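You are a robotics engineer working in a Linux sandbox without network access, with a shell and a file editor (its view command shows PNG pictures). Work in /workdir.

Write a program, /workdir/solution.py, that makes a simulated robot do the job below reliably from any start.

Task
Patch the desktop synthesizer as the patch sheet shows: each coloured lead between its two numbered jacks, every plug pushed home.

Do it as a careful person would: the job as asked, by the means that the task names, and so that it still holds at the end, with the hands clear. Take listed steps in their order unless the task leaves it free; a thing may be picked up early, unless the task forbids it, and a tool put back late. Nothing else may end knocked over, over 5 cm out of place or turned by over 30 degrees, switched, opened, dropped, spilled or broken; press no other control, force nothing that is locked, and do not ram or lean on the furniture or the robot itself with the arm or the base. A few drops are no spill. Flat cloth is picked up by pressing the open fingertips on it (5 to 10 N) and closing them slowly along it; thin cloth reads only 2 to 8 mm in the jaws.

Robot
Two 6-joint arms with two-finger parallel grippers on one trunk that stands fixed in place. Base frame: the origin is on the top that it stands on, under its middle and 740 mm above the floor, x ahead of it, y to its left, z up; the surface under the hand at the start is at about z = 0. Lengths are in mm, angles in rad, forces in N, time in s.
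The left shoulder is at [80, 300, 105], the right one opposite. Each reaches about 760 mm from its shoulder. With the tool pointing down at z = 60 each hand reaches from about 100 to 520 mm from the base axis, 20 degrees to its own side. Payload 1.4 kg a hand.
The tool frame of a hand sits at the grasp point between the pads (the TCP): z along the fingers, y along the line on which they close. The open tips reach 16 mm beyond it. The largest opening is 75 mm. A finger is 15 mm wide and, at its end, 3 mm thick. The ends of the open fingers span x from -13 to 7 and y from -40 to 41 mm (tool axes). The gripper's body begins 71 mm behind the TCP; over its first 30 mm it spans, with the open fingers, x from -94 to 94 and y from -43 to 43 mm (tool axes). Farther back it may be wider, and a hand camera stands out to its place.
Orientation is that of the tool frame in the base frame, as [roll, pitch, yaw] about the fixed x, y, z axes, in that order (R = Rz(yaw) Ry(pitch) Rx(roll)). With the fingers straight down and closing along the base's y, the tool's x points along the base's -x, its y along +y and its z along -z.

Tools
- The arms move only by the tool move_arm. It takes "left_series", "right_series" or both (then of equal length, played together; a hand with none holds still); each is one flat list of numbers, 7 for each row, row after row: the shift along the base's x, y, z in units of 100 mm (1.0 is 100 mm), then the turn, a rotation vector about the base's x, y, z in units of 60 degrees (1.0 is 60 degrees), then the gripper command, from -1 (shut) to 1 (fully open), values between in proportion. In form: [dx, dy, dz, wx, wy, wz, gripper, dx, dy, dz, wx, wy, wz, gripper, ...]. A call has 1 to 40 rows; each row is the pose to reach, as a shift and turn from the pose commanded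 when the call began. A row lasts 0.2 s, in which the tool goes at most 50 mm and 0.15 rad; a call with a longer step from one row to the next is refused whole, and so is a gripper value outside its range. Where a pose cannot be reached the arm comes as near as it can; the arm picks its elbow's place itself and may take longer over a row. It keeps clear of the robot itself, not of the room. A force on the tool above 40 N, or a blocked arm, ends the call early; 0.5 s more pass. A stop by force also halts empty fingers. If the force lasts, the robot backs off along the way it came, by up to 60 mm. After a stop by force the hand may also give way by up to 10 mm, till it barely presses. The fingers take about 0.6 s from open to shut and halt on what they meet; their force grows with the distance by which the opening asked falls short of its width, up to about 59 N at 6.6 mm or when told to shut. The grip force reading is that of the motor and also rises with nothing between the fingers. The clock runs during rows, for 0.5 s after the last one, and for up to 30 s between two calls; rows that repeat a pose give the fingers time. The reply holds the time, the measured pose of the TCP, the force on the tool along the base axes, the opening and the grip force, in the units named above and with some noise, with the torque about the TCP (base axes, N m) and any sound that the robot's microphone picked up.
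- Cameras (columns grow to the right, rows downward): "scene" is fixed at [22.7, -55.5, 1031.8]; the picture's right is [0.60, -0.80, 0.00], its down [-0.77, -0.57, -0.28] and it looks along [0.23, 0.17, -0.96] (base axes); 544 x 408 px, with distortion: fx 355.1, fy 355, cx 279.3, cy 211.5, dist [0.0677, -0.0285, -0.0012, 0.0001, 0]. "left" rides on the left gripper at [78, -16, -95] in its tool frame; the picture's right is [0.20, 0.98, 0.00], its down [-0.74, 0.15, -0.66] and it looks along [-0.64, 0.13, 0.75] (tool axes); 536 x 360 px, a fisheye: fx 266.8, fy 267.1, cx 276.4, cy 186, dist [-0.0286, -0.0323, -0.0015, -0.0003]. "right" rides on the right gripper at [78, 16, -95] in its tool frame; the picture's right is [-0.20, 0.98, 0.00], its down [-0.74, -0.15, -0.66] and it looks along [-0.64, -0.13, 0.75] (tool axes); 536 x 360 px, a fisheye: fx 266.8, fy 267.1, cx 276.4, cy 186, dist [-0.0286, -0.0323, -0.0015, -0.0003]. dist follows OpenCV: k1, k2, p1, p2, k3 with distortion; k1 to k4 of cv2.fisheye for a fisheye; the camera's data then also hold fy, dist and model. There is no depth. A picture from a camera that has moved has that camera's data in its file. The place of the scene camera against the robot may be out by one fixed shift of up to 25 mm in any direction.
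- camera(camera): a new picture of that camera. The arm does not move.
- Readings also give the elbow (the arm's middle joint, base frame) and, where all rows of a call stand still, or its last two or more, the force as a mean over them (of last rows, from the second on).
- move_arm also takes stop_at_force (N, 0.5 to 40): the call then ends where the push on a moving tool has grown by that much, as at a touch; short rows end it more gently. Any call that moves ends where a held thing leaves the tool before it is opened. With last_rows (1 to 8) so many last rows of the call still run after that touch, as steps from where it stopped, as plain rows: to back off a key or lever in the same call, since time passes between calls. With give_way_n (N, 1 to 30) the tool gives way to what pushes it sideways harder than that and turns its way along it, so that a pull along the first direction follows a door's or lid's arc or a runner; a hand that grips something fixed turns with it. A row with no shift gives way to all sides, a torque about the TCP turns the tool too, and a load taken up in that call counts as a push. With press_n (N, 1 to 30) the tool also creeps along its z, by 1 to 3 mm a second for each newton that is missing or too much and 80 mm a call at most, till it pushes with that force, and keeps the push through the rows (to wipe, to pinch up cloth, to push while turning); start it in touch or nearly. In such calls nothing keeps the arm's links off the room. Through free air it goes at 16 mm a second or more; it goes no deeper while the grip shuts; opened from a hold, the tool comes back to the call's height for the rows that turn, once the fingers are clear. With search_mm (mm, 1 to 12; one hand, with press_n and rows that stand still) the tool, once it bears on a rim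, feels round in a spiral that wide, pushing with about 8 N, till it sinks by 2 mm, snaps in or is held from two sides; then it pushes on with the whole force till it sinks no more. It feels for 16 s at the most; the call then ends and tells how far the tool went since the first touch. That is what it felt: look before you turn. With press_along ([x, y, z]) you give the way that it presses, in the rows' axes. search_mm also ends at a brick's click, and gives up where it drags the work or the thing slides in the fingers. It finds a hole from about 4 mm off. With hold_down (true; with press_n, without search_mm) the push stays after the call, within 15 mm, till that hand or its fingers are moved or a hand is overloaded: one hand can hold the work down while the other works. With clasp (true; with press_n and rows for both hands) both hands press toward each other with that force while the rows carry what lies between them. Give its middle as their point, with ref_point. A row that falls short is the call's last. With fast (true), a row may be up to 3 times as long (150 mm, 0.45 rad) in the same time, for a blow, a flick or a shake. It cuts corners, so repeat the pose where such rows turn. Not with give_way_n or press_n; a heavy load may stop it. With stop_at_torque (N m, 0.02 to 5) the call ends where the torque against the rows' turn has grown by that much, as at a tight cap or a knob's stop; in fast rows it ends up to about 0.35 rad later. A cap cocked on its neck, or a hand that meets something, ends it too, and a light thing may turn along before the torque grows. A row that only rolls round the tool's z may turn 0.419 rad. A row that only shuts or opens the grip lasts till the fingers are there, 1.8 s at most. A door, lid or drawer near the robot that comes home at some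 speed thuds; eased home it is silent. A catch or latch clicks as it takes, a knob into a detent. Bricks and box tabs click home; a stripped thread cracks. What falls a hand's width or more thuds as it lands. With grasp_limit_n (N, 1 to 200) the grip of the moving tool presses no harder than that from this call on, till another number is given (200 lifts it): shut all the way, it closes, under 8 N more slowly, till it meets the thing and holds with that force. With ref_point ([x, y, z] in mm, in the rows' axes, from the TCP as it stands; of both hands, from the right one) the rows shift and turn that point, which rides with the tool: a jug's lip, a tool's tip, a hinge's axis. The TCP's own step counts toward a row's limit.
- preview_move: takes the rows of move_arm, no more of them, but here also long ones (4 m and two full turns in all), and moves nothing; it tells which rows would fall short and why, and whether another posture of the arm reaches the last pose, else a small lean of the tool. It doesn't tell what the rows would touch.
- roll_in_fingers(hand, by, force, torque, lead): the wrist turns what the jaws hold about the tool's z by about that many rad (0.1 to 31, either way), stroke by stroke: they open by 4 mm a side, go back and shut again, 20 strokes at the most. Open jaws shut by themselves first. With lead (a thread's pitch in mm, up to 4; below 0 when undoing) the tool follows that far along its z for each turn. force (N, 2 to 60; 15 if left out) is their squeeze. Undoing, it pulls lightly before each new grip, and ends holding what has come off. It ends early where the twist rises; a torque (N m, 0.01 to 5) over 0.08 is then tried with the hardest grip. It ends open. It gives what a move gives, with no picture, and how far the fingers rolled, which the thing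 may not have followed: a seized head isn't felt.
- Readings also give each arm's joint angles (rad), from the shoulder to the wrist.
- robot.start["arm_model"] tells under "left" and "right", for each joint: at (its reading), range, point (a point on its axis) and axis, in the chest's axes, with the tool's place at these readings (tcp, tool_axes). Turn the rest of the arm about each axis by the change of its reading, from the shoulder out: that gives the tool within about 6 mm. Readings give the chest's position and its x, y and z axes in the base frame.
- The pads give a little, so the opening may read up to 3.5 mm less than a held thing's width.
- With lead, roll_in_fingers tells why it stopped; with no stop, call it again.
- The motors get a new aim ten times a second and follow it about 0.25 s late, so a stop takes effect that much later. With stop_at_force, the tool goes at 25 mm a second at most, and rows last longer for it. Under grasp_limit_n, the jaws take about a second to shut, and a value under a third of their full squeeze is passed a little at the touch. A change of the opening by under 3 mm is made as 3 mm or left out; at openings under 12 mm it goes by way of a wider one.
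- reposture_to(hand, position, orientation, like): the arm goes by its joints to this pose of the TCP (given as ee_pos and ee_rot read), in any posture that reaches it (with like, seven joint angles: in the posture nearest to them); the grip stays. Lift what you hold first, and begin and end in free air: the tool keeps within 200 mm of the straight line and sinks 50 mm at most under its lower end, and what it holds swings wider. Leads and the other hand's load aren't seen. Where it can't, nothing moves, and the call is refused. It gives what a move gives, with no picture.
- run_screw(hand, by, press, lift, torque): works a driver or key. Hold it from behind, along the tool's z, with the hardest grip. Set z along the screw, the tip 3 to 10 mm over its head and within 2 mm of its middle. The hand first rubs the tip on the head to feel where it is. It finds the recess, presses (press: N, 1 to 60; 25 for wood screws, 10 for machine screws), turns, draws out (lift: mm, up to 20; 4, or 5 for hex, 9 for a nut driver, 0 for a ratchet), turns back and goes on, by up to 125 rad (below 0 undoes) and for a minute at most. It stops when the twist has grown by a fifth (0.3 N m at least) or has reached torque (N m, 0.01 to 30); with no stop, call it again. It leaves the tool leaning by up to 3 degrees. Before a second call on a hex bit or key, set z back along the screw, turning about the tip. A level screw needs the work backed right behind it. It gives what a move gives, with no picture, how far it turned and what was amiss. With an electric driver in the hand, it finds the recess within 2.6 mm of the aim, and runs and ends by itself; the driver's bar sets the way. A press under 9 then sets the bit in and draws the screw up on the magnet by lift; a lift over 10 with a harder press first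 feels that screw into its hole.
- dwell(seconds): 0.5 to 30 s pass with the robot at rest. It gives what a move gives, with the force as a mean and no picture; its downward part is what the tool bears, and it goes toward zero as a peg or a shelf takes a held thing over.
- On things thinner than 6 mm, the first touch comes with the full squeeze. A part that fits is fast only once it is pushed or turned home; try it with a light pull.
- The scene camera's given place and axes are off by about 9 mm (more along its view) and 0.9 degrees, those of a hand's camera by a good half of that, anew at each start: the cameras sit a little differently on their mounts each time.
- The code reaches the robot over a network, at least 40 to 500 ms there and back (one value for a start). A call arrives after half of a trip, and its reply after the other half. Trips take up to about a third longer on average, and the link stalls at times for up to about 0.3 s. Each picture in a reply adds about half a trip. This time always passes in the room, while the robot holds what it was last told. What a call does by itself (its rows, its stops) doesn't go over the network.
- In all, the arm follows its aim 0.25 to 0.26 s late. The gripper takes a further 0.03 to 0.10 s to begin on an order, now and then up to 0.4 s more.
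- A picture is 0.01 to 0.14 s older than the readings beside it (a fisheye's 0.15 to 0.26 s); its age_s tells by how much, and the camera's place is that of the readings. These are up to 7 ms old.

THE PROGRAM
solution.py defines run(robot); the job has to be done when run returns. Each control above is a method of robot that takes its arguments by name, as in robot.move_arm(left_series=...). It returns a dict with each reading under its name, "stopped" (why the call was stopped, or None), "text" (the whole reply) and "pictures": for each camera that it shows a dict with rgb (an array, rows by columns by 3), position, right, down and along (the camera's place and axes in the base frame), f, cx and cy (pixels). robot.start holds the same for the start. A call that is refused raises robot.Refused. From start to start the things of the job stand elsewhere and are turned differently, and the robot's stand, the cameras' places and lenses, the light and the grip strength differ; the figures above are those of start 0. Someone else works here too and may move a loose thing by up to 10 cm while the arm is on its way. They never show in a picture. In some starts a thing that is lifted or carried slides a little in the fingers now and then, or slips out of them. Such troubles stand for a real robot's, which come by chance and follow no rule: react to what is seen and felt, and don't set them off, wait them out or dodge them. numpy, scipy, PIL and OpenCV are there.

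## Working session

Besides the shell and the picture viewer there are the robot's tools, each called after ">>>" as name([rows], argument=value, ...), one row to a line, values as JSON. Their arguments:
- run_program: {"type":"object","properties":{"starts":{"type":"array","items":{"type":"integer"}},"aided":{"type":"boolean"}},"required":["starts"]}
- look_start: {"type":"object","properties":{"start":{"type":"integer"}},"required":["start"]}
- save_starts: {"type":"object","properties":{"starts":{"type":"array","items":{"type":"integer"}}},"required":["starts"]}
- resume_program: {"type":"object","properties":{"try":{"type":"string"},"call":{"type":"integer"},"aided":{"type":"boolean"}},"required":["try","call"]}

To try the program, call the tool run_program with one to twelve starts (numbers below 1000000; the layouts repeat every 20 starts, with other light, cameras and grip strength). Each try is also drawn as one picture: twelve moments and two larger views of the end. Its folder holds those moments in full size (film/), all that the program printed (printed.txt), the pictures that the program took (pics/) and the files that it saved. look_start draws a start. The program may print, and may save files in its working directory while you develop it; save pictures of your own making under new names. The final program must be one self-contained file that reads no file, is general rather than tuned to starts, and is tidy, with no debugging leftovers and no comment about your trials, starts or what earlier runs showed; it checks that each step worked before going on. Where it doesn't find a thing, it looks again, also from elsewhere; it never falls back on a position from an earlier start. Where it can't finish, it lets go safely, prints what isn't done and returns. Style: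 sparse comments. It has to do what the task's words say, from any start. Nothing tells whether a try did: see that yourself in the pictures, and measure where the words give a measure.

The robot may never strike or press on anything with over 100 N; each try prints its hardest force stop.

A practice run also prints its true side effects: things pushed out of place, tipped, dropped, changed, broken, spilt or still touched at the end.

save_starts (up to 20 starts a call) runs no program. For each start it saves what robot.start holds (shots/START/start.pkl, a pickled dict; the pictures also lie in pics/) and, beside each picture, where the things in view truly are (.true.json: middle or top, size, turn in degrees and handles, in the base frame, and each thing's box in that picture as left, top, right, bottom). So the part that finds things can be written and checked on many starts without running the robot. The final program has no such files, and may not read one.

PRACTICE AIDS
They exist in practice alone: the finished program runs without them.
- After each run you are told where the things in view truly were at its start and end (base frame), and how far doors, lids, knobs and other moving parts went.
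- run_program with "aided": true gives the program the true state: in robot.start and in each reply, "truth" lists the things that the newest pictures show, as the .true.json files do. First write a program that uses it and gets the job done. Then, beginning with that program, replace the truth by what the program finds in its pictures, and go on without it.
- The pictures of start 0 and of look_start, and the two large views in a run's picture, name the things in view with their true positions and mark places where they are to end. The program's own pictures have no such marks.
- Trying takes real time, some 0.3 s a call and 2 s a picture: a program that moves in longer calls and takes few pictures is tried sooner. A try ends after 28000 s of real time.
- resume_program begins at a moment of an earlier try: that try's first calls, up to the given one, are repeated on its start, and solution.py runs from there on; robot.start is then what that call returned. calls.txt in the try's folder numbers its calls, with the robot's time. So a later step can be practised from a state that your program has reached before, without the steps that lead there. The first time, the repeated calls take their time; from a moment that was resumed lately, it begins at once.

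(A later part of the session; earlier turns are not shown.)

View /workdir/v/m.png

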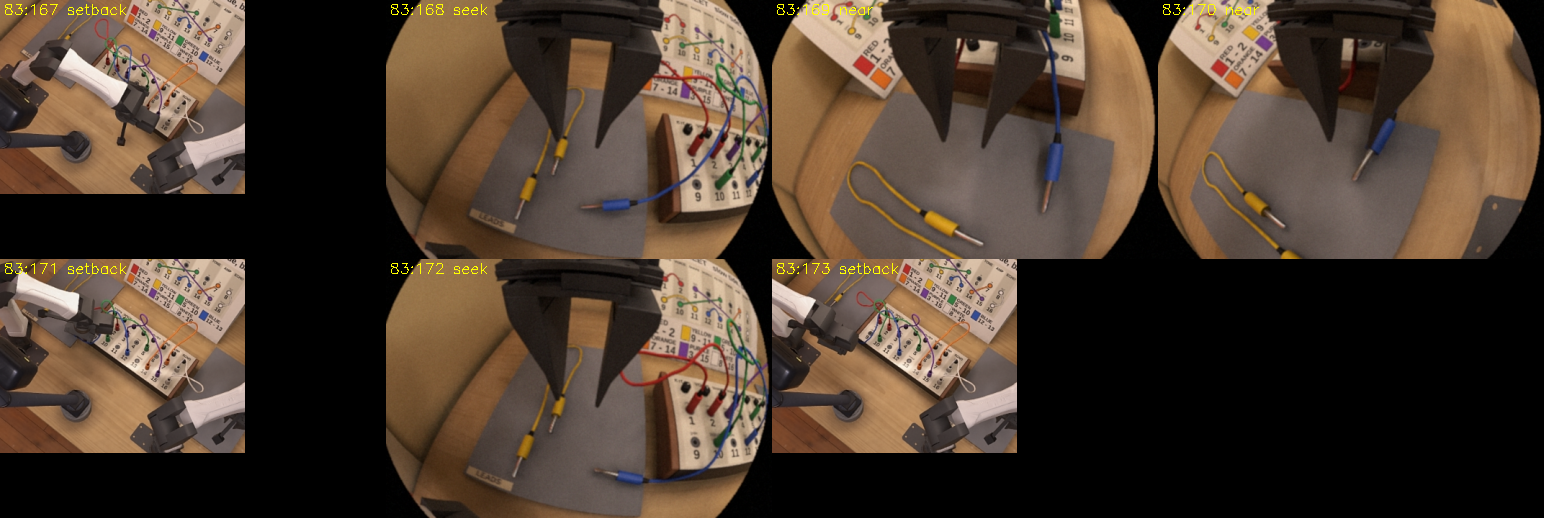

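```bash
cd /workdir; wc -l p1_core.py p2_vision.py p3_job.py; cat p3_job.py
```

```text
  356 p1_core.py
  470 p2_vision.py
  872 p3_job.py
 1698 total
def aimed(point, yaw, tilt, distance):
    """The tool pointing at `point` from `distance` away."""
    rotation = pointing(yaw, tilt)
    return frame(rotation, point - distance * rotation[:, 2])


def placed(rotation, part, point):
    """The tool turned by `rotation`, with its point `part` at `point`."""
    return frame(rotation, point - rotation @ part)


def slanted(angle, reach, grip=PAD):
    """A plug in the fingers at this angle to them, with its barrel's face this far from the point `grip`."""
    axis = np.array([np.sin(angle), 0, np.cos(angle)])
    return Plug(grip + reach * axis, axis)


def upright(panel, yaw, tilt):
    """Like `pointing`, but reckoned from the panel's normal as the camera sees it."""
    return turn(np.cross(UP, panel[:3, 2])) @ pointing(yaw, tilt)


def facing(pose):
    """The heading of a hand whose fingers point more or less down."""
    return heading(pose[:3, 1]) - 90 * DEG


def hand_shell(arm, opening):
    """Points on the outside of the fingers and of the camera, in the tool's frame."""
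    points = [[78 + x, y - 16 * arm.outward, z] for x in (-15, 0, 15) for y in (-15, 0, 15) for z in (-92, -125)]
    for up in np.arange(0, 91, 6):
        thickness = min(35, max(3 + 0.2 * up, 0.5 * up - 4.5))
        for x in np.arange(7, -min(94, 8 + 0.95 * up) - 1, -7.5):
            points += [[x, side * (opening / 2 + thickness), 16 - up] for side in (-1, 1)]
    return np.array(points)


def over_panel(points):
    """Whether points in the panel's frame lie within its outline."""
    return (points[..., 0] > FRONT) & (points[..., 0] < BACK) & (np.abs(points[..., 1]) < CHEEK)


class Load:
    """A plug in the fingers, in the tool's frame."""

    def __init__(self, arm, colour, guess):
        self.arm, self.colour, self.guess, self.plug = arm, colour, guess, guess
        self.views, self.distance = [], None

    @property
    def slant(self):
        return np.arctan2(self.plug.axis[0], self.plug.axis[2])

    @property
    def reach(self):
        return (self.plug.front - PAD) @ self.plug.axis

    @property
    def grip(self):
        return self.plug.at(-self.reach)

    @property
    def ball(self):
        """The middle of the pin's round end.  A touch tells its distance from the camera better than sight."""
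        ball, eye = self.plug.at(PIN - PIN_RADIUS), self.arm.mount[:3, 3]
        return ball if self.distance is None else eye + self.distance * unit(ball - eye)

    def touched(self, distance):
        """Take the tip's distance from the camera, as a touch has told it."""
        self.distance = distance
        axis = unit(self.ball - self.grip)
        self.guess = self.plug = Plug(self.ball - (PIN - PIN_RADIUS) * axis, axis)
        dbg.log('   touched slant', float(self.slant / DEG), 'reach', float(self.reach))  #D
        if not (-10 * DEG < self.slant < 86 * DEG and 4 < self.reach < 36):
            raise Setback('the plug sits badly in the fingers')

    def see(self, view):
        """Refine the plug's pose, or find it anew if it has moved in the fingers.  Returns how well it shows."""
        if not 10 < self.arm.width < 16:
            raise Setback('the plug slipped out')
        view, across = view.placed(self.arm.mount), np.array([0, 1.0, 0])

        def trust(plug, doubt):
            return plug_scores([view], plug.front[None], plug.axis[None], self.colour, HELD, 1.5, doubt)[1][0]

        if trust(self.plug, 0) > 0.6 * trust(self.plug, 1):
            self.views = self.views[-2:] + [view]
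            self.plug = fit_plug(self.views, self.guess, across, [3, 1, 1.2, 1.2, 1.2], self.colour, HELD)
        if trust(self.plug, 1) < 0.75:
            guesses = [self.plug] + [slanted(angle * DEG, 19) for angle in (20, 50, 80, 110)]
            fits = [fit_plug([view], guess, across, [5, 1.2, 3, 9, 2], self.colour, HELD) for guess in guesses]
            best = max(fits, key=lambda plug: plug.score + 0.15 * (plug is fits[0]))
            dbg.log('   moved?', float(trust(self.plug, 1)), [round(float(plug.score), 2) for plug in fits])  #D
            if best.score > max(trust(self.plug, 0.9) + 0.2, 0.7):
                self.guess, self.plug, self.views, self.distance = best, best, [view], None
        dbg.log('   held', 'slant', float(self.slant / DEG), 'side', float(self.plug.axis[1] / DEG), 'reach', float(self.reach), 'grip', self.grip, 'clear', float(trust(self.plug, 0)), 'trust', float(trust(self.plug, 1)))  #D
        return trust(self.plug, 0.9)


class Patcher:
    OPENING, LIGHT_GRIP = 26.0, 2.5

    def __init__(self, robot):
        self.robot, readings = robot, dict(robot.start)
        self.arms = [Arm(robot, side, readings) for side in ('left', 'right')]
        self.panel = Panel()
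        self.patch, self.home = None, set()
        self.busy, self.load, self.spots, self.phantoms = None, None, {}, []

    # Getting to know the desk

    def overview(self, arm):
        """A view in which the panel is found beyond doubt, and what `Panel.search` made of it."""
        for x, y in ((275, 90), (275, 180), (250, 0), (330, 60), (220, 120), (330, 200)):
            point = np.array([x, arm.outward * y, PANEL_HEIGHT])
            arm.move(aimed(point, -arm.outward * 20 * DEG, (25 if self.home else 15) * DEG, 150 if self.home else 135))
            view = arm.look('find')
            result = self.panel.search(view)
            if result:
                rings = result[1][result[1] < len(JACKS)]
                if len(rings) >= 10 and {0, 7} <= set(rings % 8) or self.panel.numbers_agree(view, result[0]) >= 4:
                    return view, result
        raise Setback('the synthesizer is not in sight')

    def survey(self, arm):
        """Calibrate an arm on the panel.  Returns whether enough views agreed."""
        arm.opening, side = 75, arm.outward
        view, result = self.overview(arm)
        views, results, mount = [view], [result], arm.given_mount
        guess = frame(turn([0, 0, heading(result[0][:3, 0])]), np.r_[result[0][:2, 3], PANEL_HEIGHT])

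        def fit(tips=None):
            sightings = [(self.panel.places(found), pixels) for _, found, pixels in results]
            return calibrate(arm, views, sightings, guess, mount, tips)

        fit()
        for y, yaw, tilt, distance in ((70, 0, 10, 90), (120, -40, 5, 80), (80, -65, 25, 90), (20, -30, 38, 90),
                                       (120, 25, 20, 80), (140, -10, -8, 50)):
            goal = aimed(into(arm.panel, [0, side * y, 0]), side * yaw * DEG, tilt * DEG, distance)
            if arm.solve(goal) is not None and arm.move(goal):
                view = arm.look('cal')
                result = self.panel.search(view, arm.panel)
                if result:
                    views.append(view)
                    results.append(result)
                    fit()
        tips = fingertip_pixels(views, mount)
        dbg.mark(views[-1], tips if tips is not None else np.zeros((0, 2)), (255, 0, 255), pix=True)  #D
        if fit(tips) > 1.0 or len(views) < 4:
            return False
        arm.white = arm.white * paper_tint(views, arm.panel)
        if len(self.panel.marks) == len(JACKS):
            tracked = [(view, self.panel.track(view, arm.panel)) for view in views]
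            self.panel.learn(*zip(*[(view, result[0]) for view, result in tracked if result]))
        return True

    def read_patch(self, arm):
        for yaw, tilt, distance in ((-20, 62, 170), (-35, 68, 140), (-8, 55, 190), (-25, 72, 110)):
            goal = aimed(into(arm.panel, [BACK + 150, 0, 110]), arm.outward * yaw * DEG, tilt * DEG, distance)
            if self.patch is None and arm.solve(goal) is not None and arm.move(goal):
                self.patch = read_sheet(arm.look('sheet'), arm.panel)
        dbg.log('patch', self.patch)  #D

    def locate(self, arm, view, least=4):
        """The panel's pose in this view, or None; the arm's own idea of it follows."""
        result = self.panel.track(view, arm.panel, least=least)
        if result:
            self.adopt(arm, result)
        return result and result[0]

    def adopt(self, arm, result):
        pose, middle = result[0], self.panel.places(result[1]).mean(0)
        arm.panel = placed(turn([0, 0, heading(pose[:3, 0])]), middle, into(pose, middle))

    def relocate(self, arm):
        arm.rise(170)
        self.adopt(arm, self.overview(arm)[1])

    def sight(self, arm, panel, tag):
        """A new view from close to the last one, and the panel's pose as far as this view corrects it."""
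        view = arm.look(tag)
        result = self.panel.track(view, panel, slack=0.6, least=1)
        return view, result[0] if result else panel

    def overlook(self, arm, x, y):
        """A pose from which the camera looks down on this place, given in the panel's frame."""
        point = into(arm.panel, [x, y, MAT + BARREL_RADIUS])
        distances = (135, 145, 150, 150) if abs(y) > CHEEK + 50 else (175, 175, 190, 200)
        for tilt, distance in zip((3, 12, 25, 38), distances):
            for share in (0, 0.6, 1) if x > FRONT - 40 else (1, 0.6, 0):
                goal = aimed(point, share * arm.bearing(point), tilt * DEG, distance)
                if arm.solve(goal) is not None:
                    return goal
        return None

    def park(self, arm):
        arm.opening = self.OPENING
        goal = self.overlook(arm, -45, arm.outward * (370 if self.home else 300))
        if goal is not None:
            self.travel(arm, goal)

    def before_panel(self, arm, y, height):
        """A list with a pose in front of the panel, where no leads stand; empty if the arm cannot take it."""
        for x in (FRONT - 30, FRONT - 10, FRONT + 10):
            point = into(arm.panel, [x, y, 80])
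            pose = arm.raised(frame(pointing(0.3 * arm.bearing(point), 10 * DEG), point), height - 80)
            if arm.reaches(pose):
                return [pose]
        return []

    def travel(self, arm, goal):
        """With the empty hand to `goal`; to and from the panel by way of its front corner, above the cords."""
        here, there = out_of(arm.panel, [arm.pose[:3, 3], goal[:3, 3]])[:, 1]
        crossing = self.home and (abs(here) < CHEEK) != (abs(there) < CHEEK)
        return arm.move(*self.before_panel(arm, arm.outward * (CHEEK + 25), 170) if crossing else [], goal)

    def sort_leads(self):
        """Pairs of an arm and a colour that lies on its side.

        Leads for the back row come first, since the cords of front plugs arch over it; then those that lie nearest.
        """
        found = {}
        for arm in self.arms:
            view = arm.look('mat')
            for colour in self.patch:
                plugs = [plug for plug in self.loose_plugs(arm, view, colour) if plug.middle[2] < PANEL_HEIGHT - 10][:2]
                if plugs:
                    distance = np.mean([abs(out_of(arm.panel, plug.middle)[1]) for plug in plugs])
                    found.setdefault(colour, []).append((sum(plug.score for plug in plugs), distance, arm.side, arm))
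        leads = []
        for colour, jacks in self.patch.items():
            nearer = self.arms[int(sum(JACKS[jack][1] for jack in jacks) < 0)]
            _, distance, _, arm = max(found.get(colour, [(0, np.inf, '', nearer)]))
            leads.append((-sum(JACKS[jack][0] > 0 for jack in jacks), distance, colour, arm))
        dbg.log('leads', [(int(min(d, 999)), c, a.side) for _, d, c, a in sorted(leads)])  #D
        return [(arm, colour) for *_, colour, arm in sorted(leads)]

    def room(self, arm, points, plug_height=45):
        """How far these points keep from the synthesizer, its knobs and the plugs that stand in it."""
        boxes = [([FRONT, -CHEEK, -80], [BACK, CHEEK, 0]), ([58, -160, 0], [80, 160, 18])]
        boxes += [(JACKS[jack] - [7, 7, 0], JACKS[jack] + [7, 7, plug_height]) for jack in self.panel.filled]
        low, high = np.array(boxes, float).transpose(1, 0, 2)
        local = out_of(arm.panel, points)[:, None]
        beyond = np.maximum(low - local, local - high)
        return np.min(np.linalg.norm(np.maximum(beyond, 0), axis=-1) + np.minimum(beyond.max(-1), 0))

    # Finding and picking up a plug

    def anchors(self, colour, but=None):
        """The jacks in which this lead already stands."""
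        return [jack for jack in self.patch[colour] if jack in self.panel.filled and jack != but]

    def ground(self, arm, points):
        """Height of the mats beside the synthesizer, or of the desk before it."""
        return np.where(np.abs(out_of(arm.panel, points)[..., 1]) > CHEEK, PANEL_HEIGHT + MAT, 0)

    def loose_plugs(self, arm, view, colour):
        def floor(points):
            raised = view.eye + (points - view.eye) * (view.eye[2] - PANEL_HEIGHT - 7) / (view.eye[2] - points[..., 2:])
            grazing = np.linalg.norm((points - view.eye)[..., :2], axis=-1) > 1.5 * (view.eye[2] - points[..., 2])
            useless = grazing | (out_of(arm.panel, points)[..., 0] > BACK + 100)
            heights = np.where(over_panel(out_of(arm.panel, raised)), PANEL_HEIGHT, self.ground(arm, points))
            return np.where(useless, np.nan, heights)

        known = [into(arm.panel, JACKS[jack] + BARREL / 2 * UP) for jack in self.panel.filled] + self.phantoms
        plugs = []
        for plug in spot_plugs(view, colour, floor):
            on_panel, sight = over_panel(out_of(arm.panel, plug.middle)), unit(plug.middle - view.eye)
            taken = any(np.linalg.norm(np.cross(place - view.eye, sight)) < 11 for place in known)
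            if plug.score > 0.45: dbg.log('   plug', colour, out_of(arm.panel, plug.middle), int(heading(-plug.axis) / DEG), int(-plug.axis[2] / DEG), float(plug.score), 'taken' * taken)  #D
            if plug.score > (0.86 if on_panel else 0.7) and not taken:
                plugs.append((on_panel, plug))
        return [plug for _, plug in sorted(plugs, key=lambda pair: pair[0])]

    def find(self, arm, colour):
        """A loose plug and the eye that saw it; of two, the one nearer the synthesizer."""
        arm.opening = self.OPENING
        places = [(-45, 300), (-30, 400), (-70, 200), (-125, 160), (-110, -10), (-30, 90), (60, 300), (-20, -110)]
        for index, (x, y) in enumerate(places):
            goal = self.overlook(arm, x, arm.outward * y)
            if goal is None or not self.travel(arm, goal):
                continue
            view = arm.look('seek')
            if self.locate(arm, view) is None and index == 0:
                self.relocate(arm)
                self.park(arm)
                view = arm.look('seek')
            plugs = self.loose_plugs(arm, view, colour)[:2 - len(self.anchors(colour))]
            if plugs:
                alike = [plug for plug in plugs
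                         if abs(plug.middle[2] - plugs[0].middle[2]) < 20 and plug.score > plugs[0].score - 0.25]
                return view.eye, min(alike, key=lambda plug: abs(out_of(arm.panel, plug.middle)[1]))
< truncated lines 298-592 >
...CKS[jack]), panel[:3, 2]
            height = (into(arm.pose, load.grip) - hole) @ normal
            astray = into(arm.pose, load.grip) - hole - height * normal
            proud = standing_height(view, panel, jack, load.colour, height - load.reach + 3)
            dbg.log('   arc', np.array([astray @ ahead, astray @ aside, height]), 'proud', proud, 'lead', float(lead @ ahead))  #D
            lost = arm.width < 10 or abs(astray @ ahead - 2) > 22 or abs(astray @ aside) > 6
            if lost or proud is None or proud < height - 31:
                return None, panel
            stalls += proud < 26
            if proud < SUNK or step == 6 or stalls > 3:
                break
            eye = out_of(panel, view.eye) - JACKS[jack]
            lean = min(1.5 * (proud - 23.5) * np.hypot(*eye[:2]) / (eye[2] - proud), 20)
            # Tilting the hand along eases the turn that the plug has to make in the fingers.
            tilt = min(tilt + 0.7 * max(lean, 0) * DEG, 44 * DEG)
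            if astray @ ahead < -6:
                lean = astray @ ahead + 2
            lead = lead - 0.09 * lean * ahead - 0.15 * (astray @ aside) * aside
            lead = lead * min(1, 2.6 / np.linalg.norm(lead))
            drop, press = (4, 4) if proud < 26 else (1, 3)
            point = hole + (height - drop) * normal
            arm.follow([arm.nearest(placed(upright(panel, yaw, tilt), load.grip, point), arm.q)] * 3, free=False,
                       loads=[(point, lead + shake * aside - press * normal) for shake in (1, -1, 0)])
        return proud, panel

    def push(self, arm, grip, jack, panel, forces):
        """Grip firmly and push down the jack's axis, harder and harder, till the plug snaps home."""
        hole, normal, pad, start = into(panel, JACKS[jack]), panel[:3, 2], into(arm.pose, grip), arm.pose[:3, :3]
        excess = np.arccos(-start[2, 2]) - 34 * DEG
        steeper = [placed(turn(part * excess * start[:, 1]) @ start, grip, pad) for part in (0.4, 0.8, 1)]
        if excess > 3 * DEG and max(forces) > 20 and arm.solve(steeper[-1], 12 * DEG) is not None:
            path = [arm.nearest(pose, arm.q) for pose in steeper]
            arm.follow(path, free=False, hold=0, loads=[(pad, -2 * normal)] * len(path))
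        arm.grip(0, rows=1, grasp_limit_n=30)
        rotation = arm.pose[:3, :3]
        for force in forces:
            if arm.snapped or arm.width < 10 or arm.force[2] > 31:
                break
            pad = out_of(panel, into(arm.pose, grip)) - JACKS[jack]
            astray = pad * [1, 1, 0] * max(0, 1 - 5 / np.hypot(*pad[:2]))
            point = into(panel, JACKS[jack] + astray + max(pad[2] - 7, 8) * UP)
            wiggle = [3 * UP, 0, 0] if force < 20 else [2.5 * level(way * DEG) for way in (0, 90, 180, 270)] + [0]
            if not arm.follow([arm.nearest(placed(rotation, grip, point), arm.q)] * len(wiggle), free=False, hold=0,
                              loads=[(point, extra - force * normal) for extra in wiggle]):
                break
            dbg.log('   push', force, into(arm.pose, grip) - hole, arm.force)  #D
        arm.relax()

    def drive_home(self, arm, load, jack, lead, panel):
        """Bring a lightly held plug from the jack's mouth home.  Returns how proud it stands, or None."""
        arm.snapped, stood = False, jack in self.panel.filled
        for pushes in range(3):
            proud, panel = self.sink(arm, load, jack, lead, panel)
            # A new plug that seems deep in before any push has slid off the jack.
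            if proud is None or proud < (-5 if stood or pushes else 13):
                return None
            if proud > 27 or (proud < SEATED and stood and pushes):
                return proud
            # A hard push would wedge a pin that is not yet in line with the bore.
            self.push(arm, load.grip, jack, panel, (7, 13, 18, 23, 28) if proud < SUNK else (7, 13, 17))
            if arm.snapped:
                proud = standing_height(*self.sight(arm, panel, 'let'), jack, load.colour, 0)
                dbg.log('   seated', proud)  #D
                return proud if proud is not None and proud < 7 else 0
            arm.grip(0, rows=1, grasp_limit_n=self.LIGHT_GRIP)
        return max(proud, SEATED)

    def insert(self, arm, load, jack):
        """Returns how proud the plug stands in the jack, or None."""
        panel = self.gauge(arm, load, self.present(arm, load, jack))
        yaw, first, last = self.stance(arm, jack, load.ball, load.slant)
        panel = self.land(arm, load, jack, yaw, first, panel)
        self.swing_upright(arm, load.grip, jack, upright(panel, yaw, last), -level(yaw), panel)
        return self.drive_home(arm, load, jack, -level(yaw), panel)

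    def press_again(self, arm, colour, jack):
        """Take a standing plug afresh near its top and push it.  Returns how proud it stands, or None."""
        yaw, _, tilt = self.stance(arm, jack, slanted(31 * DEG, 20).at(PIN), 31 * DEG)
        goal = pointing(yaw, tilt)
        above = placed(goal, PAD, into(arm.panel, JACKS[jack] + 62 * UP) - 22 * level(yaw))
        arm.opening, arm.snapped = self.OPENING, False
        arm.rise(170)
        for pose in self.before_panel(arm, JACKS[jack][1], 150):
            self.travel(arm, pose)
        arm.go(arm.raised(shifted(above, -45 * level(yaw)), 45), above, pace=25)
        view = arm.look('proud')
        panel = self.locate(arm, view, least=2)
        if panel is None:
            self.relocate(arm)
            raise Setback('the synthesizer has moved')
        proud = standing_height(view, panel, jack, colour, 8)
        dbg.log('   again', proud)  #D
        if proud is None or proud < SEATED:
            return proud
        barrel = JACKS[jack] + (min(proud, 23) + 22) * UP
        arm.go(placed(goal, PAD, into(panel, barrel) + 1.8 * max(proud - 23, 0) * level(yaw)), straight=True, pace=12)
        arm.grip(0, rows=4, grasp_limit_n=self.LIGHT_GRIP)
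        self.load = Load(arm, colour, slanted(tilt, 22))
        return self.drive_home(arm, self.load, jack, -0.3 * level(yaw), panel)

    def draw_out(self, arm):
        """Lift a plug that would not go in.  Returns whether it came along in the fingers."""
        arm.grip(0, rows=1, grasp_limit_n=200)
        start = arm.pose
        arm.move(shifted(start, 35 * UP), straight=True, pace=12, free=False)
        if arm.pose[2, 3] < start[2, 3] + 15 or arm.width < 10:
            arm.relax()
            return False
        self.load = Load(arm, self.load.colour, slanted(np.arccos(-start[2, 2]) + 5 * DEG, self.load.reach - 2))
        return True

    def retreat(self, arm):
        """Lift the open hand off a plug and out to the front.  Where a cord has caught on it, slacken and turn."""
        start, back = arm.pose, -level(facing(arm.pose))
        out = self.before_panel(arm, out_of(arm.panel, start[:3, 3])[1], 160)
        arm.move(shifted(start, 30 * UP + 12 * back), straight=True, pace=25, free=False)
        for twist in np.array([0, 55, -55, 90, -90]) * DEG:
            turned = frame(pointing(facing(start) + twist, 15 * DEG), start[:3, 3]) if twist else start
            slack, high = arm.raised(shifted(turned, 25 * back), 55), arm.raised(shifted(turned, 45 * back), 95)
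            if twist and not arm.reaches(slack, high):
                continue
            if twist:
                arm.move(slack, free=False)
            arm.move(high, straight=True, pace=25, free=False)
            if out and not arm.snagged:
                arm.move(*out, free=False)
            if not arm.snagged:
                return
            dbg.log('SNAG', int(twist / DEG), arm.force); arm.look('snag'); dbg.scene(self.robot, 'snag')  #D
            arm.move(arm.raised(shifted(start, 25 * back), 55), free=False)

    def connect(self, arm, colour, jack, trial):
        """One try at a jack, from wherever the last one left off."""
        if self.load is None and jack in self.panel.filled:
            proud = self.press_again(arm, colour, jack)
        else:
            if self.load is None:
                self.pick(arm, colour, (20, 17, 23)[trial % 3])
            proud = self.insert(arm, self.load, jack)
        # A plug that stops just short of home has caught a cord under its barrel.
        wrong = proud is None or proud > SUNK or SEATED <= proud < 7
        if wrong and self.load and arm.width > 10 and self.draw_out(arm):
            self.panel.filled.pop(jack, None)
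            dbg.say('SETBACK', colour, jack, 'the plug was drawn out')  #D
            print(f'Setback with the {colour} lead at jack {jack}: the plug would not go in')  #F
            return
        # A plug that the fingers slid off may well stand in the jack; the next try will look.
        if proud is None and jack in self.panel.filled:
            del self.panel.filled[jack]
        else:
            self.panel.filled[jack] = colour
        if proud is not None and proud < SEATED:
            self.home.add(jack)
        self.load = None
        arm.grip(self.OPENING, grasp_limit_n=200)
        self.retreat(arm)
        dbg.log('IN', colour, jack, jack in self.home)  #D

    def turn_to(self, arm):
        """Make room for this arm."""
        if self.busy not in (None, arm):
            self.park(self.busy)
        self.busy = arm

    def persist(self, arm, colour, jack):
        """Try a jack till its plug is home; the other arm helps to look for a plug that this one cannot find."""
        self.phantoms, seekers = [], [arm, self.arms[arm.outward > 0]]
        dbg.JACK = jack  #D
        place = into(arm.panel, JACKS[jack])
        nearest = min(self.arms, key=lambda other: np.linalg.norm(place - other.chain.points[0]) - 100 * (other is arm))
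        for trial in range(6):
            if dbg.over(): raise Setback('cap')  #D
            try:
                if self.load is None:
                    self.turn_to(nearest if jack in self.panel.filled else seekers[0])
                self.connect(self.busy, colour, jack, trial)
            except Exception as why:
                dbg.trace(why, Setback); dbg.say('SETBACK', colour, jack, why); dbg.scene(self.robot, 'setback')  #D
                print(f'Setback with the {colour} lead at jack {jack}: {why}')  #F
                self.let_go(self.busy)
                if isinstance(why, Missing):
                    seekers.pop(0)
            if jack in self.home or not seekers:
                break
        if self.load is not None:
            self.let_go(self.busy)

    def plug_heights(self, arm, y):
        """From the front at `y`: how proud the plugs stand whose feet show, and which of the jacks seem empty."""
        for _ in range(2):
            if not any(self.travel(arm, pose) for pose in self.before_panel(arm, y, 150)):
                break
            view = arm.look('inspect')
            panel = self.locate(arm, view)
            if panel is None:
                self.relocate(arm)
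                continue
            heights, empty, image = {}, set(), self.panel.flat(view, panel)[0]
            for jack, colour in self.panel.filled.items():
                if abs(JACKS[jack][1] - y) < 140:
                    low, high = (standing_height(view, panel, jack, colour, expected) for expected in (0, SUNK))
                    if low is not None and high is not None and abs(high - low) < 2:
                        heights[jack] = low
                    elif self.panel.match(image, JACKS[jack], self.panel.ring) > 0.86:
                        empty.add(jack)
            return heights, empty
        return {}, set()

    def inspect(self):
        """Look at all plugs, and strike off those that may not be home after all."""
        seen = []
        for arm in self.arms[::self.busy.outward]:
            self.turn_to(arm)
            seen += [self.plug_heights(arm, arm.outward * y) for y in (150, 65)]
        dbg.log('INSPECT', {jack: [float(h[jack]) for h, _ in seen if jack in h] for jack in self.panel.filled}, [e for _, e in seen])  #D
        popped = any(arm.popped for arm in self.arms)
        for jack, colour in self.panel.filled.items():
            heights = [heights[jack] for heights, _ in seen if jack in heights]
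            # From here the far row and the white plugs seem a little prouder than they are.
            limit = SEATED + (1.5 if JACKS[jack][0] > 0 or colour == 'white' else 0.5)
            if heights:
                doubtful = min(heights) > limit or (popped and max(heights) > 8)
            else:
                doubtful = popped or any(jack in empty for _, empty in seen)
            if doubtful:
                self.home.discard(jack)
        for arm in self.arms:
            arm.popped = False

    def missing(self, colour):
        return [jack for jack in self.patch[colour] if jack not in self.home]

    def patch_lead(self, arm, colour):
        """Plug in the nearer end first, or the front one where the lead runs askew; so the loop leans backward."""
        first, second = (JACKS[jack] for jack in self.patch[colour])
        skew = first[1] != second[1]
        for jack in sorted(self.missing(colour), key=lambda jack: skew * JACKS[jack][0] - arm.outward * JACKS[jack][1]):
            self.persist(arm, colour, jack)
        dbg.scene(self.robot, colour)  #D

    def work(self):
        for arm in self.arms:
            arm.move(aimed(np.array([275, arm.outward * 320, 20]), 0, 10 * DEG, 150))
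        for arm in self.arms:
            if not any(self.survey(arm) for _ in range(3)):
                raise Setback('the views of the panel do not agree')
            self.read_patch(arm)
            self.park(arm)
        if self.patch is None:
            raise Setback('the patch sheet could not be read')
        leads, rounds = self.sort_leads(), dict.fromkeys(self.patch, 0)

        def due():
            return [(arm, colour) for arm, colour in leads if self.missing(colour) and rounds[colour] < 3]

        while due():
            arm, colour = due()[0]
            rounds[colour] += 1
            self.patch_lead(arm, colour)
            if not due() or any(arm.popped for arm in self.arms):
                with suppress(Setback):
                    self.inspect()

    def clear_hands(self):
        if self.load is not None:
            self.let_go(self.busy)
        if self.busy is not None:
            with suppress(Setback):
                self.park(self.busy)
        for arm in self.arms:
            with suppress(Setback):
                arm.rise(230)
        dbg.scene(self.robot, 'end')  #D


def run(robot):
    patcher = Patcher(robot)
    try:
        patcher.work()
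    except (Setback, robot.Refused) as why:
        print('Not done:', why)
    finally:
        patcher.clear_hands()
    for colour in patcher.patch or ():
        for jack in patcher.missing(colour):
            print(f'Not done: the {colour} lead is not home in jack {jack}')
```

```bash
cd /workdir; sed -n 268,450p p3_job.py
```

```text
            on_panel, sight = over_panel(out_of(arm.panel, plug.middle)), unit(plug.middle - view.eye)
            taken = any(np.linalg.norm(np.cross(place - view.eye, sight)) < 11 for place in known)
            if plug.score > 0.45: dbg.log('   plug', colour, out_of(arm.panel, plug.middle), int(heading(-plug.axis) / DEG), int(-plug.axis[2] / DEG), float(plug.score), 'taken' * taken)  #D
            if plug.score > (0.86 if on_panel else 0.7) and not taken:
                plugs.append((on_panel, plug))
        return [plug for _, plug in sorted(plugs, key=lambda pair: pair[0])]

    def find(self, arm, colour):
        """A loose plug and the eye that saw it; of two, the one nearer the synthesizer."""
        arm.opening = self.OPENING
        places = [(-45, 300), (-30, 400), (-70, 200), (-125, 160), (-110, -10), (-30, 90), (60, 300), (-20, -110)]
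        for index, (x, y) in enumerate(places):
            goal = self.overlook(arm, x, arm.outward * y)
            if goal is None or not self.travel(arm, goal):
                continue
            view = arm.look('seek')
            if self.locate(arm, view) is None and index == 0:
                self.relocate(arm)
                self.park(arm)
                view = arm.look('seek')
            plugs = self.loose_plugs(arm, view, colour)[:2 - len(self.anchors(colour))]
            if plugs:
                alike = [plug for plug in plugs
                         if abs(plug.middle[2] - plugs[0].middle[2]) < 20 and plug.score > plugs[0].score - 0.25]
                return view.eye, min(alike, key=lambda plug: abs(out_of(arm.panel, plug.middle)[1]))
        raise Missing('its plug was not found')

    def grasp_pose(self, arm, plug, back):
        """A pose that takes the plug at a handy slant and keeps clear of the synthesizer, and the way out of it."""
        yaw, dip, shell = heading(-plug.axis), -np.arcsin(plug.axis[2]), hand_shell(arm, self.OPENING)
        options = []
        for tilt in np.arange(-25, 31, 4) * DEG:
            slant = (tilt - dip) / DEG + 90
            for roll in np.arange(-36, 37, 4):
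                rolled = turn(roll * DEG * plug.axis)
                pose = placed(rolled @ pointing(yaw, tilt), PAD, plug.at(-back))
                squeeze = max(0, 6 - self.room(arm, into(pose, shell)))
                cost = ((slant - 60) / 14) ** 2 + (max(0, slant - 74) / 6) ** 2 + (roll / 13) ** 2 + (squeeze / 2) ** 2
                options.append((cost, pose, rolled @ UP))
                dbg.LAST[id(pose)] = slant, roll, squeeze  #D
        for _, pose, out in sorted(options, key=lambda option: option[0])[:120]:
            if arm.reaches(shifted(pose, 38 * out), pose):
                dbg.log('   grasp', np.array(dbg.LAST[id(pose)]))  #D
                return pose, out
        raise Setback('its plug lies out of reach')

    def refind(self, arm, colour, plug, floor):
        """A closer look at a plug that was seen before.  Returns the view and the plug."""
        view = arm.look('near')
        seen = fit_plug([view], plug, np.cross(UP, plug.axis), [4, 4, 5, 5, 5], colour, floor=floor)
        if seen.score < 0.75:
            others = self.loose_plugs(arm, view, colour)
            others = [other for other in others if np.linalg.norm(other.middle - plug.middle) < 45]
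            seen = max([seen] + others, key=lambda other: other.score)
        return view, seen

    def approach(self, arm, colour, eye, plug, back):
        """Come close above a plug, with a look from aside on the way to see how it dips.  Returns its pose."""
        place = out_of(arm.panel, plug.middle)
        floor = PANEL_HEIGHT if over_panel(place) and place[2] > 0 else self.ground(arm, plug.middle)
        grasp, out = self.grasp_pose(arm, plug, back)
        near, sightings = shifted(grasp, 38 * out), [(eye, plug)]
        aside = unit(np.cross(UP, plug.axis))
        aside *= np.sign(aside @ arm.panel[:3, 1] * place[1] * (CHEEK + 130 - abs(place[1])))
        beside = arm.raised(shifted(near, 75 * aside), 22)
        if arm.solve(beside) is not None and arm.move(beside):
            view, seen = self.refind(arm, colour, plug, floor)
            if seen.score > 0.75:
                sightings, plug = [(view.eye, seen)], seen
        arm.go(near)
        view, seen = self.refind(arm, colour, plug, floor)
        if seen.score < 0.55:
            self.phantoms.append(plug.middle)
            raise Setback('its plug is not where it seemed')
        axis = common_axis([pair for pair in sightings if pair[1].axis @ seen.axis > 0.8] + [(view.eye, seen)])
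        dbg.log('   near', seen.middle, int(heading(-axis) / DEG), int(-axis[2] / DEG), float(seen.score), int(-seen.axis[2] / DEG))  #D
        # Once the other end stands in its jack, the cord tips the plug onto its pin.
        dip = -np.arcsin(axis[2])
        dip = max(dip + 2.5 * DEG, 6 * DEG) if self.anchors(colour) else dip * (dip > 6.5 * DEG)
        axis = np.cos(dip) * level(heading(axis)) - np.sin(dip) * UP
        self.locate(arm, view)
        return Plug(rested(view.eye, seen.middle[None], axis[None], floor)[0] + BARREL / 2 * axis, axis)

    def pick(self, arm, colour, back):
        """Take a plug `back` from its barrel's face."""
        eye, plug = self.find(arm, colour)
        dbg.log('PICK', colour, dbg.JACK, out_of(arm.panel, plug.middle), int(heading(-plug.axis) / DEG), int(-plug.axis[2] / DEG))  #D
        plug = self.spots[colour] = self.approach(arm, colour, eye, plug, back)
        flat = plug.axis[2] > -np.sin(13 * DEG)
        grasp, out = self.grasp_pose(arm, plug, back)
        arm.go(shifted(grasp, 18 * out), straight=True, pace=15)
        arm.move(shifted(grasp, (-9 if flat else -5) * out), straight=True, pace=8, free=False)
        arm.grip(0, rows=4, grasp_limit_n=200)
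        dbg.log('   shut', arm.pose[:3, 3] - grasp[:3, 3], arm.width)  #D
        if not 10 < arm.width < 15.5:
            raise Setback('the grasp missed')
        held = plug.moved(np.linalg.inv(arm.pose))
        grip = PAD - UP * (0 if flat else np.clip(PAD[2] - held.at(-back)[2], 0, 8))
        slant = np.arctan2(held.axis[0], held.axis[2])
        self.load = Load(arm, colour, slanted(slant, (held.front - grip) @ held.axis, grip))
        arm.go(arm.raised(shifted(arm.pose, 15 * out), 25), straight=True, pace=25, free=False)
        if self.load.see(arm.look('held')) < 0.4:
            raise Setback('the fingers hold something else')

    def resting_pose(self, arm, load):
        """The hand with its plug lying near the synthesizer, the cord running straight out behind; or None."""
        anchors, spot = self.anchors(load.colour), self.spots[load.colour].moved(np.linalg.inv(arm.panel))
        (x, y, _), yaw = spot.middle, heading(-spot.axis)
        beside = x > FRONT - 50 or abs(y) > CHEEK
        if beside and anchors:
            y = arm.outward * max(arm.outward * JACKS[anchors[0]][1] + 190, CHEEK + 75)
            x, yaw = -55, heading(JACKS[anchors[0]] + [110, 0, 0] - [-55, y, 0])
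        elif beside:
            x, y, yaw = np.clip(x, -60, 25), arm.outward * max(arm.outward * y, CHEEK + 75), 0.0
        place = into(arm.panel, [x, y, 0])
        for tilt, share in product(np.clip(load.slant - np.array([85, 70, 55]) * DEG, -28 * DEG, None), (1, 0.6, 0)):
            rotation = pointing(heading(arm.panel[:3, 0]) + share * yaw, tilt)
            lowest = min((rotation @ load.ball)[2] - PIN_RADIUS, (rotation @ load.grip)[2] - BARREL_RADIUS)
            rest = frame(rotation, np.r_[place[:2], self.ground(arm, place) - lowest])
            if arm.solve(rest) is not None and arm.solve(shifted(rest, 30 * UP)) is not None:
                return rest
        return None

    def let_go(self, arm):
        """Lay a held plug down again, and lift the open hand clear."""
        load, self.load = self.load, None
        with suppress(Setback):
            rest = self.resting_pose(arm, load) if load is not None and 10 < arm.width < 16 else None
            if rest is not None:
                arm.rise(160)
                arm.go(arm.raised(rest, 120), shifted(rest, 30 * UP), pace=25)
                arm.move(rest, straight=True, pace=10, free=False)
        arm.grip(self.OPENING, grasp_limit_n=200)
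        with suppress(Setback):
            arm.rise(150)

    # Plugging in

    def stance(self, arm, jack, ball, slant):
        """A heading for the hand at this jack, its tilt when the tip lands and its tilt when the plug stands upright.

        The hand heads the way that the cord runs and stays well tilted, so that the cord need not wrap round it.
        """
        hole, shell = into(arm.panel, JACKS[jack]), hand_shell(arm, 20)
        colour = next(colour for colour, jacks in self.patch.items() if jack in jacks)
        inward = any(0 < arm.outward * (JACKS[jack] - JACKS[other])[1] < 60 for other in self.anchors(colour, jack))
        best_yaw = arm.outward * (-24 if inward else 16) * DEG
        sight_line = np.linspace(arm.mount[:3, 3], ball, 16)[:-2]
        options = []
        for yaw in np.arange(-80, 81, 8) * DEG:
            for last in np.minimum(np.array([15, 22, 29, 36]), max(slant / DEG - 8, 8)) * DEG:
                push = placed(pointing(yaw, last), PAD, hole + 18 * UP)
                for first in np.clip(slant - np.array([28, 34, 22]) * DEG, last, 44 * DEG):
                    landing = placed(pointing(yaw, first), ball, hole)
                    room = min(self.room(arm, into(pose, shell)) for pose in (landing, push))
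                    sight = self.room(arm, into(landing, sight_line), 80)
                    cost = ((yaw - best_yaw) / (25 * DEG)) ** 2 + (max(0, 6 - room) / 2) ** 2
                    cost += (max(0, 7 - sight) / 6) ** 2 + abs(slant - 28 * DEG - first) / (12 * DEG)
                    cost += abs(last - 29 * DEG) / (8 * DEG)
                    options.append((cost, yaw, first, last, landing, push))
        for _, yaw, first, last, landing, push in sorted(options, key=lambda option: option[0]):
            poses = shifted(landing, 25 * UP), shifted(landing, -5 * UP), shifted(push, 35 * UP), shifted(push, -6 * UP)
            if arm.reaches(*poses, push=22, margin=5 * DEG):
                dbg.log('stance', np.degrees([yaw, first, last]), float(_))  #D
                return yaw, first, last
        raise Setback('the jack is out of reach')

    def touchdown(self, arm, q, ball, panel):
        """How far the shoulder must turn to bring the tip to the panel, where it lands, and the shoulder's lever."""
        drop = 0.0
        for _ in range(3):
            there = q + drop * np.eye(6)[1]
            point = into(arm.pose_at(there), ball)
            lever = -arm.chain.jacobian(there + arm.offsets, point)[:3, 1] @ panel[:3, 2]
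            drop += (out_of(panel, point)[2] - PIN_RADIUS) / lever
        return drop, out_of(panel, into(arm.pose_at(q + drop * np.eye(6)[1]), ball)), lever

    def lower(self, arm, ball, panel, beyond):
        """Lower the shoulder as far as would take the tip `beyond` the panel.  Returns its turn for one millimetre."""
        drop, _, lever = self.touchdown(arm, arm.q, ball, panel)
        shoulder = np.eye(6)[1] / lever
        arm.follow(list(arm.q + np.outer(np.linspace(0.3, 1, 4) * (drop * lever + beyond), shoulder)), free=False)
        return shoulder
```

```bash
cd /workdir; sed -n 450,596p p3_job.py
```

```text
        return shoulder

    def line_up(self, arm, ball, panel, target):
        """Trim the wrist till lowering the shoulder alone would land the tip on the target."""
        trims = np.eye(6)[3:5] * 0.01
        for _ in range(7):
            landing = self.touchdown(arm, arm.q, ball, panel)[1]
            miss = (target - landing)[:2]
            if np.linalg.norm(miss) < 0.6:
                break
            effects = np.array([(self.touchdown(arm, arm.q + trim, ball, panel)[1] - landing)[:2] for trim in trims])
            goal = arm.q + np.clip(np.linalg.solve(effects.T, miss), -10, 10) @ trims
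            arm.follow([goal], hold=0, free=False)
            short = (goal - arm.q)[3:5]
            arm.strain[3:5] = np.clip(arm.strain[3:5] + 0.6 * short, -4 * DEG, 4 * DEG)
        dbg.log('   miss', miss, _, np.degrees(arm.strain[3:5]))  #D

    def way_out(self, arm):
        """A list with a pose to back out to, if the hand is low beside the cheek where loops may hang over it."""
        x, y, z = out_of(arm.panel, arm.pose[:3, 3])
        shift = arm.panel[:3, :3] @ [min(-60 - x, -35), np.sign(y) * (CHEEK + 107) - y, 0]
        for share in (1, 0.7, 0.4) if CHEEK < abs(y) < CHEEK + 110 and z < 50 else ():
            pose = arm.raised(shifted(arm.pose, share * shift), 8)
            if arm.reaches(pose):
                return [pose]
        return []

    def carry(self, arm, load, jack, goal, shell):
        """Bring the plug to `goal` from the front, so that its own cord and all others stay behind the hand."""
        here, there, lift = out_of(arm.panel, arm.pose[:3, 3])[1], JACKS[jack][1], 95 if self.home else 70
        passing = any(arm.outward * (JACKS[other][1] - there) >= 0 for other in self.panel.filled)
        stops = [JACKS[other][1] for other in self.anchors(load.colour, jack)]
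        way = self.way_out(arm) if passing else []
        start = way[0] if way else arm.pose
        way.append(arm.raised(start, max(lift + 55 - start[2, 3], 10)))
        for y in [arm.outward * (CHEEK + 25)] + stops if passing or stops else []:
            if (y - here) * (y - there) < 0:
                way += self.before_panel(arm, y, 120)
        low = goal
        for gap in (15, 30, 42, 55) if self.home else ():
            pose = shifted(goal, -gap * level(facing(goal)))
            if self.room(arm, into(pose, shell), 60) < 5 or not arm.reaches(arm.raised(pose, lift), pose):
                break
            low = pose
        dbg.log('   carry', len(way), float(np.linalg.norm(low[:3, 3] - goal[:3, 3])))  #D
        arm.go(*way, arm.raised(low, lift), shifted(low, 5 * UP), goal)

    def present(self, arm, load, jack):
        """Carry the plug to the jack and look at it against the blank panel beside it.  Returns the panel's pose."""
        for _ in range(3):
            slant = load.slant
            if not 10 * DEG < slant < 95 * DEG or load.reach < 8 or load.grip[2] > 15 or abs(load.grip[0]) > 8:
                break
            yaw, tilt, _ = self.stance(arm, jack, load.ball, slant)
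            rotation, shell = pointing(yaw, tilt), np.vstack([hand_shell(arm, 14), load.plug.at(np.arange(-45, 30, 7))])
            sight, inward = unit(rotation @ (arm.mount[:3, 3] - load.ball)), -np.sign(JACKS[jack][1])
            spots = into(arm.panel, JACKS[jack] + [[0, 19 * inward, 0], [0, -19 * inward, 0]])
            poses = [placed(rotation, load.ball, spot + 16 * sight / sight[2]) for spot in spots]
            points = np.vstack([shell, np.linspace(arm.mount[:3, 3], load.ball, 16)[:-2]])
            show = max(poses, key=lambda pose: min(self.room(arm, into(shifted(pose, -10 * UP), points), 70), 8))
            self.carry(arm, load, jack, show, shell)
            view = arm.look('show')
            load.see(view)
            panel = self.locate(arm, view, least=2)
            if panel is None:
                self.relocate(arm)
            elif abs(load.slant - slant) < 15 * DEG:
                return panel
        raise Setback('the plug could not be brought to the jack')

    def gauge(self, arm, load, panel):
        """Touch the panel with the tip to learn just where in the hand it is.  Returns the panel's pose."""
        for beyond in (13, 22):
            self.lower(arm, load.ball, panel, beyond)
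            if out_of(panel, into(arm.pose, load.ball))[2] > PIN_RADIUS + 5 - beyond:
                break
        view, panel = self.sight(arm, panel, 'gauge')
        eye, ball = out_of(panel, [view.eye, into(arm.pose, load.ball)])
        dbg.log('   gauge', ball, beyond); dbg.mark(view, [into(arm.pose, load.ball)], (255, 0, 0))  #D
        load.touched((eye[2] - 2.6) / unit(eye - ball)[2])
        return panel

    def land(self, arm, load, jack, yaw, tilt, panel):
        """Set the pin's end into the jack's mouth.  Returns the panel's pose."""
        ahead, aside = level(yaw), level(yaw + 90 * DEG)
        target = 0.5 * ahead @ panel[:3, :3]
        for trial in range(5):
            hover = placed(pointing(yaw, tilt), load.ball, into(panel, JACKS[jack] + 10 * UP))
            lifted = shifted(arm.pose, (14 - out_of(panel, into(arm.pose, load.ball))[2]) * UP)
            arm.go(lifted, shifted(hover, 5 * UP), hover, straight=True, pace=12, free=False)
            view, panel = self.sight(arm, panel, 'hover')
            load.see(view)
            self.line_up(arm, load.ball, panel, JACKS[jack] + target)
            shoulder = self.lower(arm, load.ball, panel, 8)
            dbg.log('   touch', out_of(panel, into(arm.pose, load.ball)) - JACKS[jack], arm.force)  #D
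            # Rubbing to and fro drops the tip from the rim into the mouth.
            rubs = [(0, 0)] + [(2.3, 0)] * 2 + [(-2.3, 0)] * 2 + [(2.3, 1)] * 2 + [(-2.3, 1.5)] * 2 + [(0, 2), (0, 2.5)]
            ball = into(arm.pose, load.ball)
            arm.follow([arm.q + 1.5 * shoulder] * len(rubs), free=False,
                       loads=[(ball, side * aside - back * ahead - 3.5 * UP) for side, back in rubs])
            view, panel = self.sight(arm, panel, 'land')
            eye, ball = out_of(panel, [view.eye, into(arm.pose, load.ball)]) - JACKS[jack]
            sight = unit(ball - eye)
            miss = np.linalg.norm(np.cross(eye + 1.3 * UP, sight))
            dbg.log('landed', load.colour, jack, ball, 'across', eye - (eye @ sight) * sight, float(miss)); dbg.mark(view, [into(panel, JACKS[jack]), into(arm.pose, load.ball)], (255, 0, 0))  #D
            if miss < 2.6 and ball[2] < 0.12 * trial - 0.45:
                return panel
            distance = (eye[2] - 2.6) / -sight[2]
            if np.linalg.norm((eye + distance * sight)[:2]) > 3.5 and (miss > 3 or ball[2] > 0):
                load.touched(distance)
            target = np.clip(target - 0.5 * ball * [1, 1, 0], -4, 4)
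        raise Setback("the pin did not find the jack's mouth")

    def swing_upright(self, arm, grip, jack, goal, lead, panel):
        """With the tip in the jack's mouth, let the plug turn in a light grip while the hand turns to `goal`."""
        hole, normal, start = into(panel, JACKS[jack]), panel[:3, 2], arm.pose
        lever = into(start, grip) - hole
        arm.grip(0, rows=1, grasp_limit_n=self.LIGHT_GRIP)
        path, loads = [arm.q], []
        for part in np.linspace(0.1, 1, 10):
            way = unit((1 - part) * unit(lever) + part * normal)
            point = hole + np.linalg.norm(lever) * way
            rotation = turn(part * turn_vector(goal @ start[:3, :3].T)) @ start[:3, :3]
            path.append(arm.nearest(placed(rotation, grip, point), path[-1]))
            loads.append((point, lead - np.interp(part, [0.4, 1], [5.5, 3.2]) * way))
        arm.strain /= 2
        arm.follow(path[1:], free=False, loads=loads)

    def sink(self, arm, load, jack, lead, panel):
        """Steer the lightly held plug upright till it drops into the jack.

        Returns how proud it stands (None if it has come out) and the panel's pose.
        """
        yaw, tilt, stalls = facing(arm.pose), np.arccos(-arm.pose[2, 2]), 0
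        ahead, aside = level(yaw), level(yaw + 90 * DEG)
        for step in range(7):
            view, panel = self.sight(arm, panel, 'arc')
            hole, normal = into(panel, JACKS[jack]), panel[:3, 2]
            height = (into(arm.pose, load.grip) - hole) @ normal
            astray = into(arm.pose, load.grip) - hole - height * normal
            proud = standing_height(view, panel, jack, load.colour, height - load.reach + 3)
            dbg.log('   arc', np.array([astray @ ahead, astray @ aside, height]), 'proud', proud, 'lead', float(lead @ ahead))  #D
            lost = arm.width < 10 or abs(astray @ ahead - 2) > 22 or abs(astray @ aside) > 6
            if lost or proud is None or proud < height - 31:
                return None, panel
            stalls += proud < 26
            if proud < SUNK or step == 6 or stalls > 3:
```

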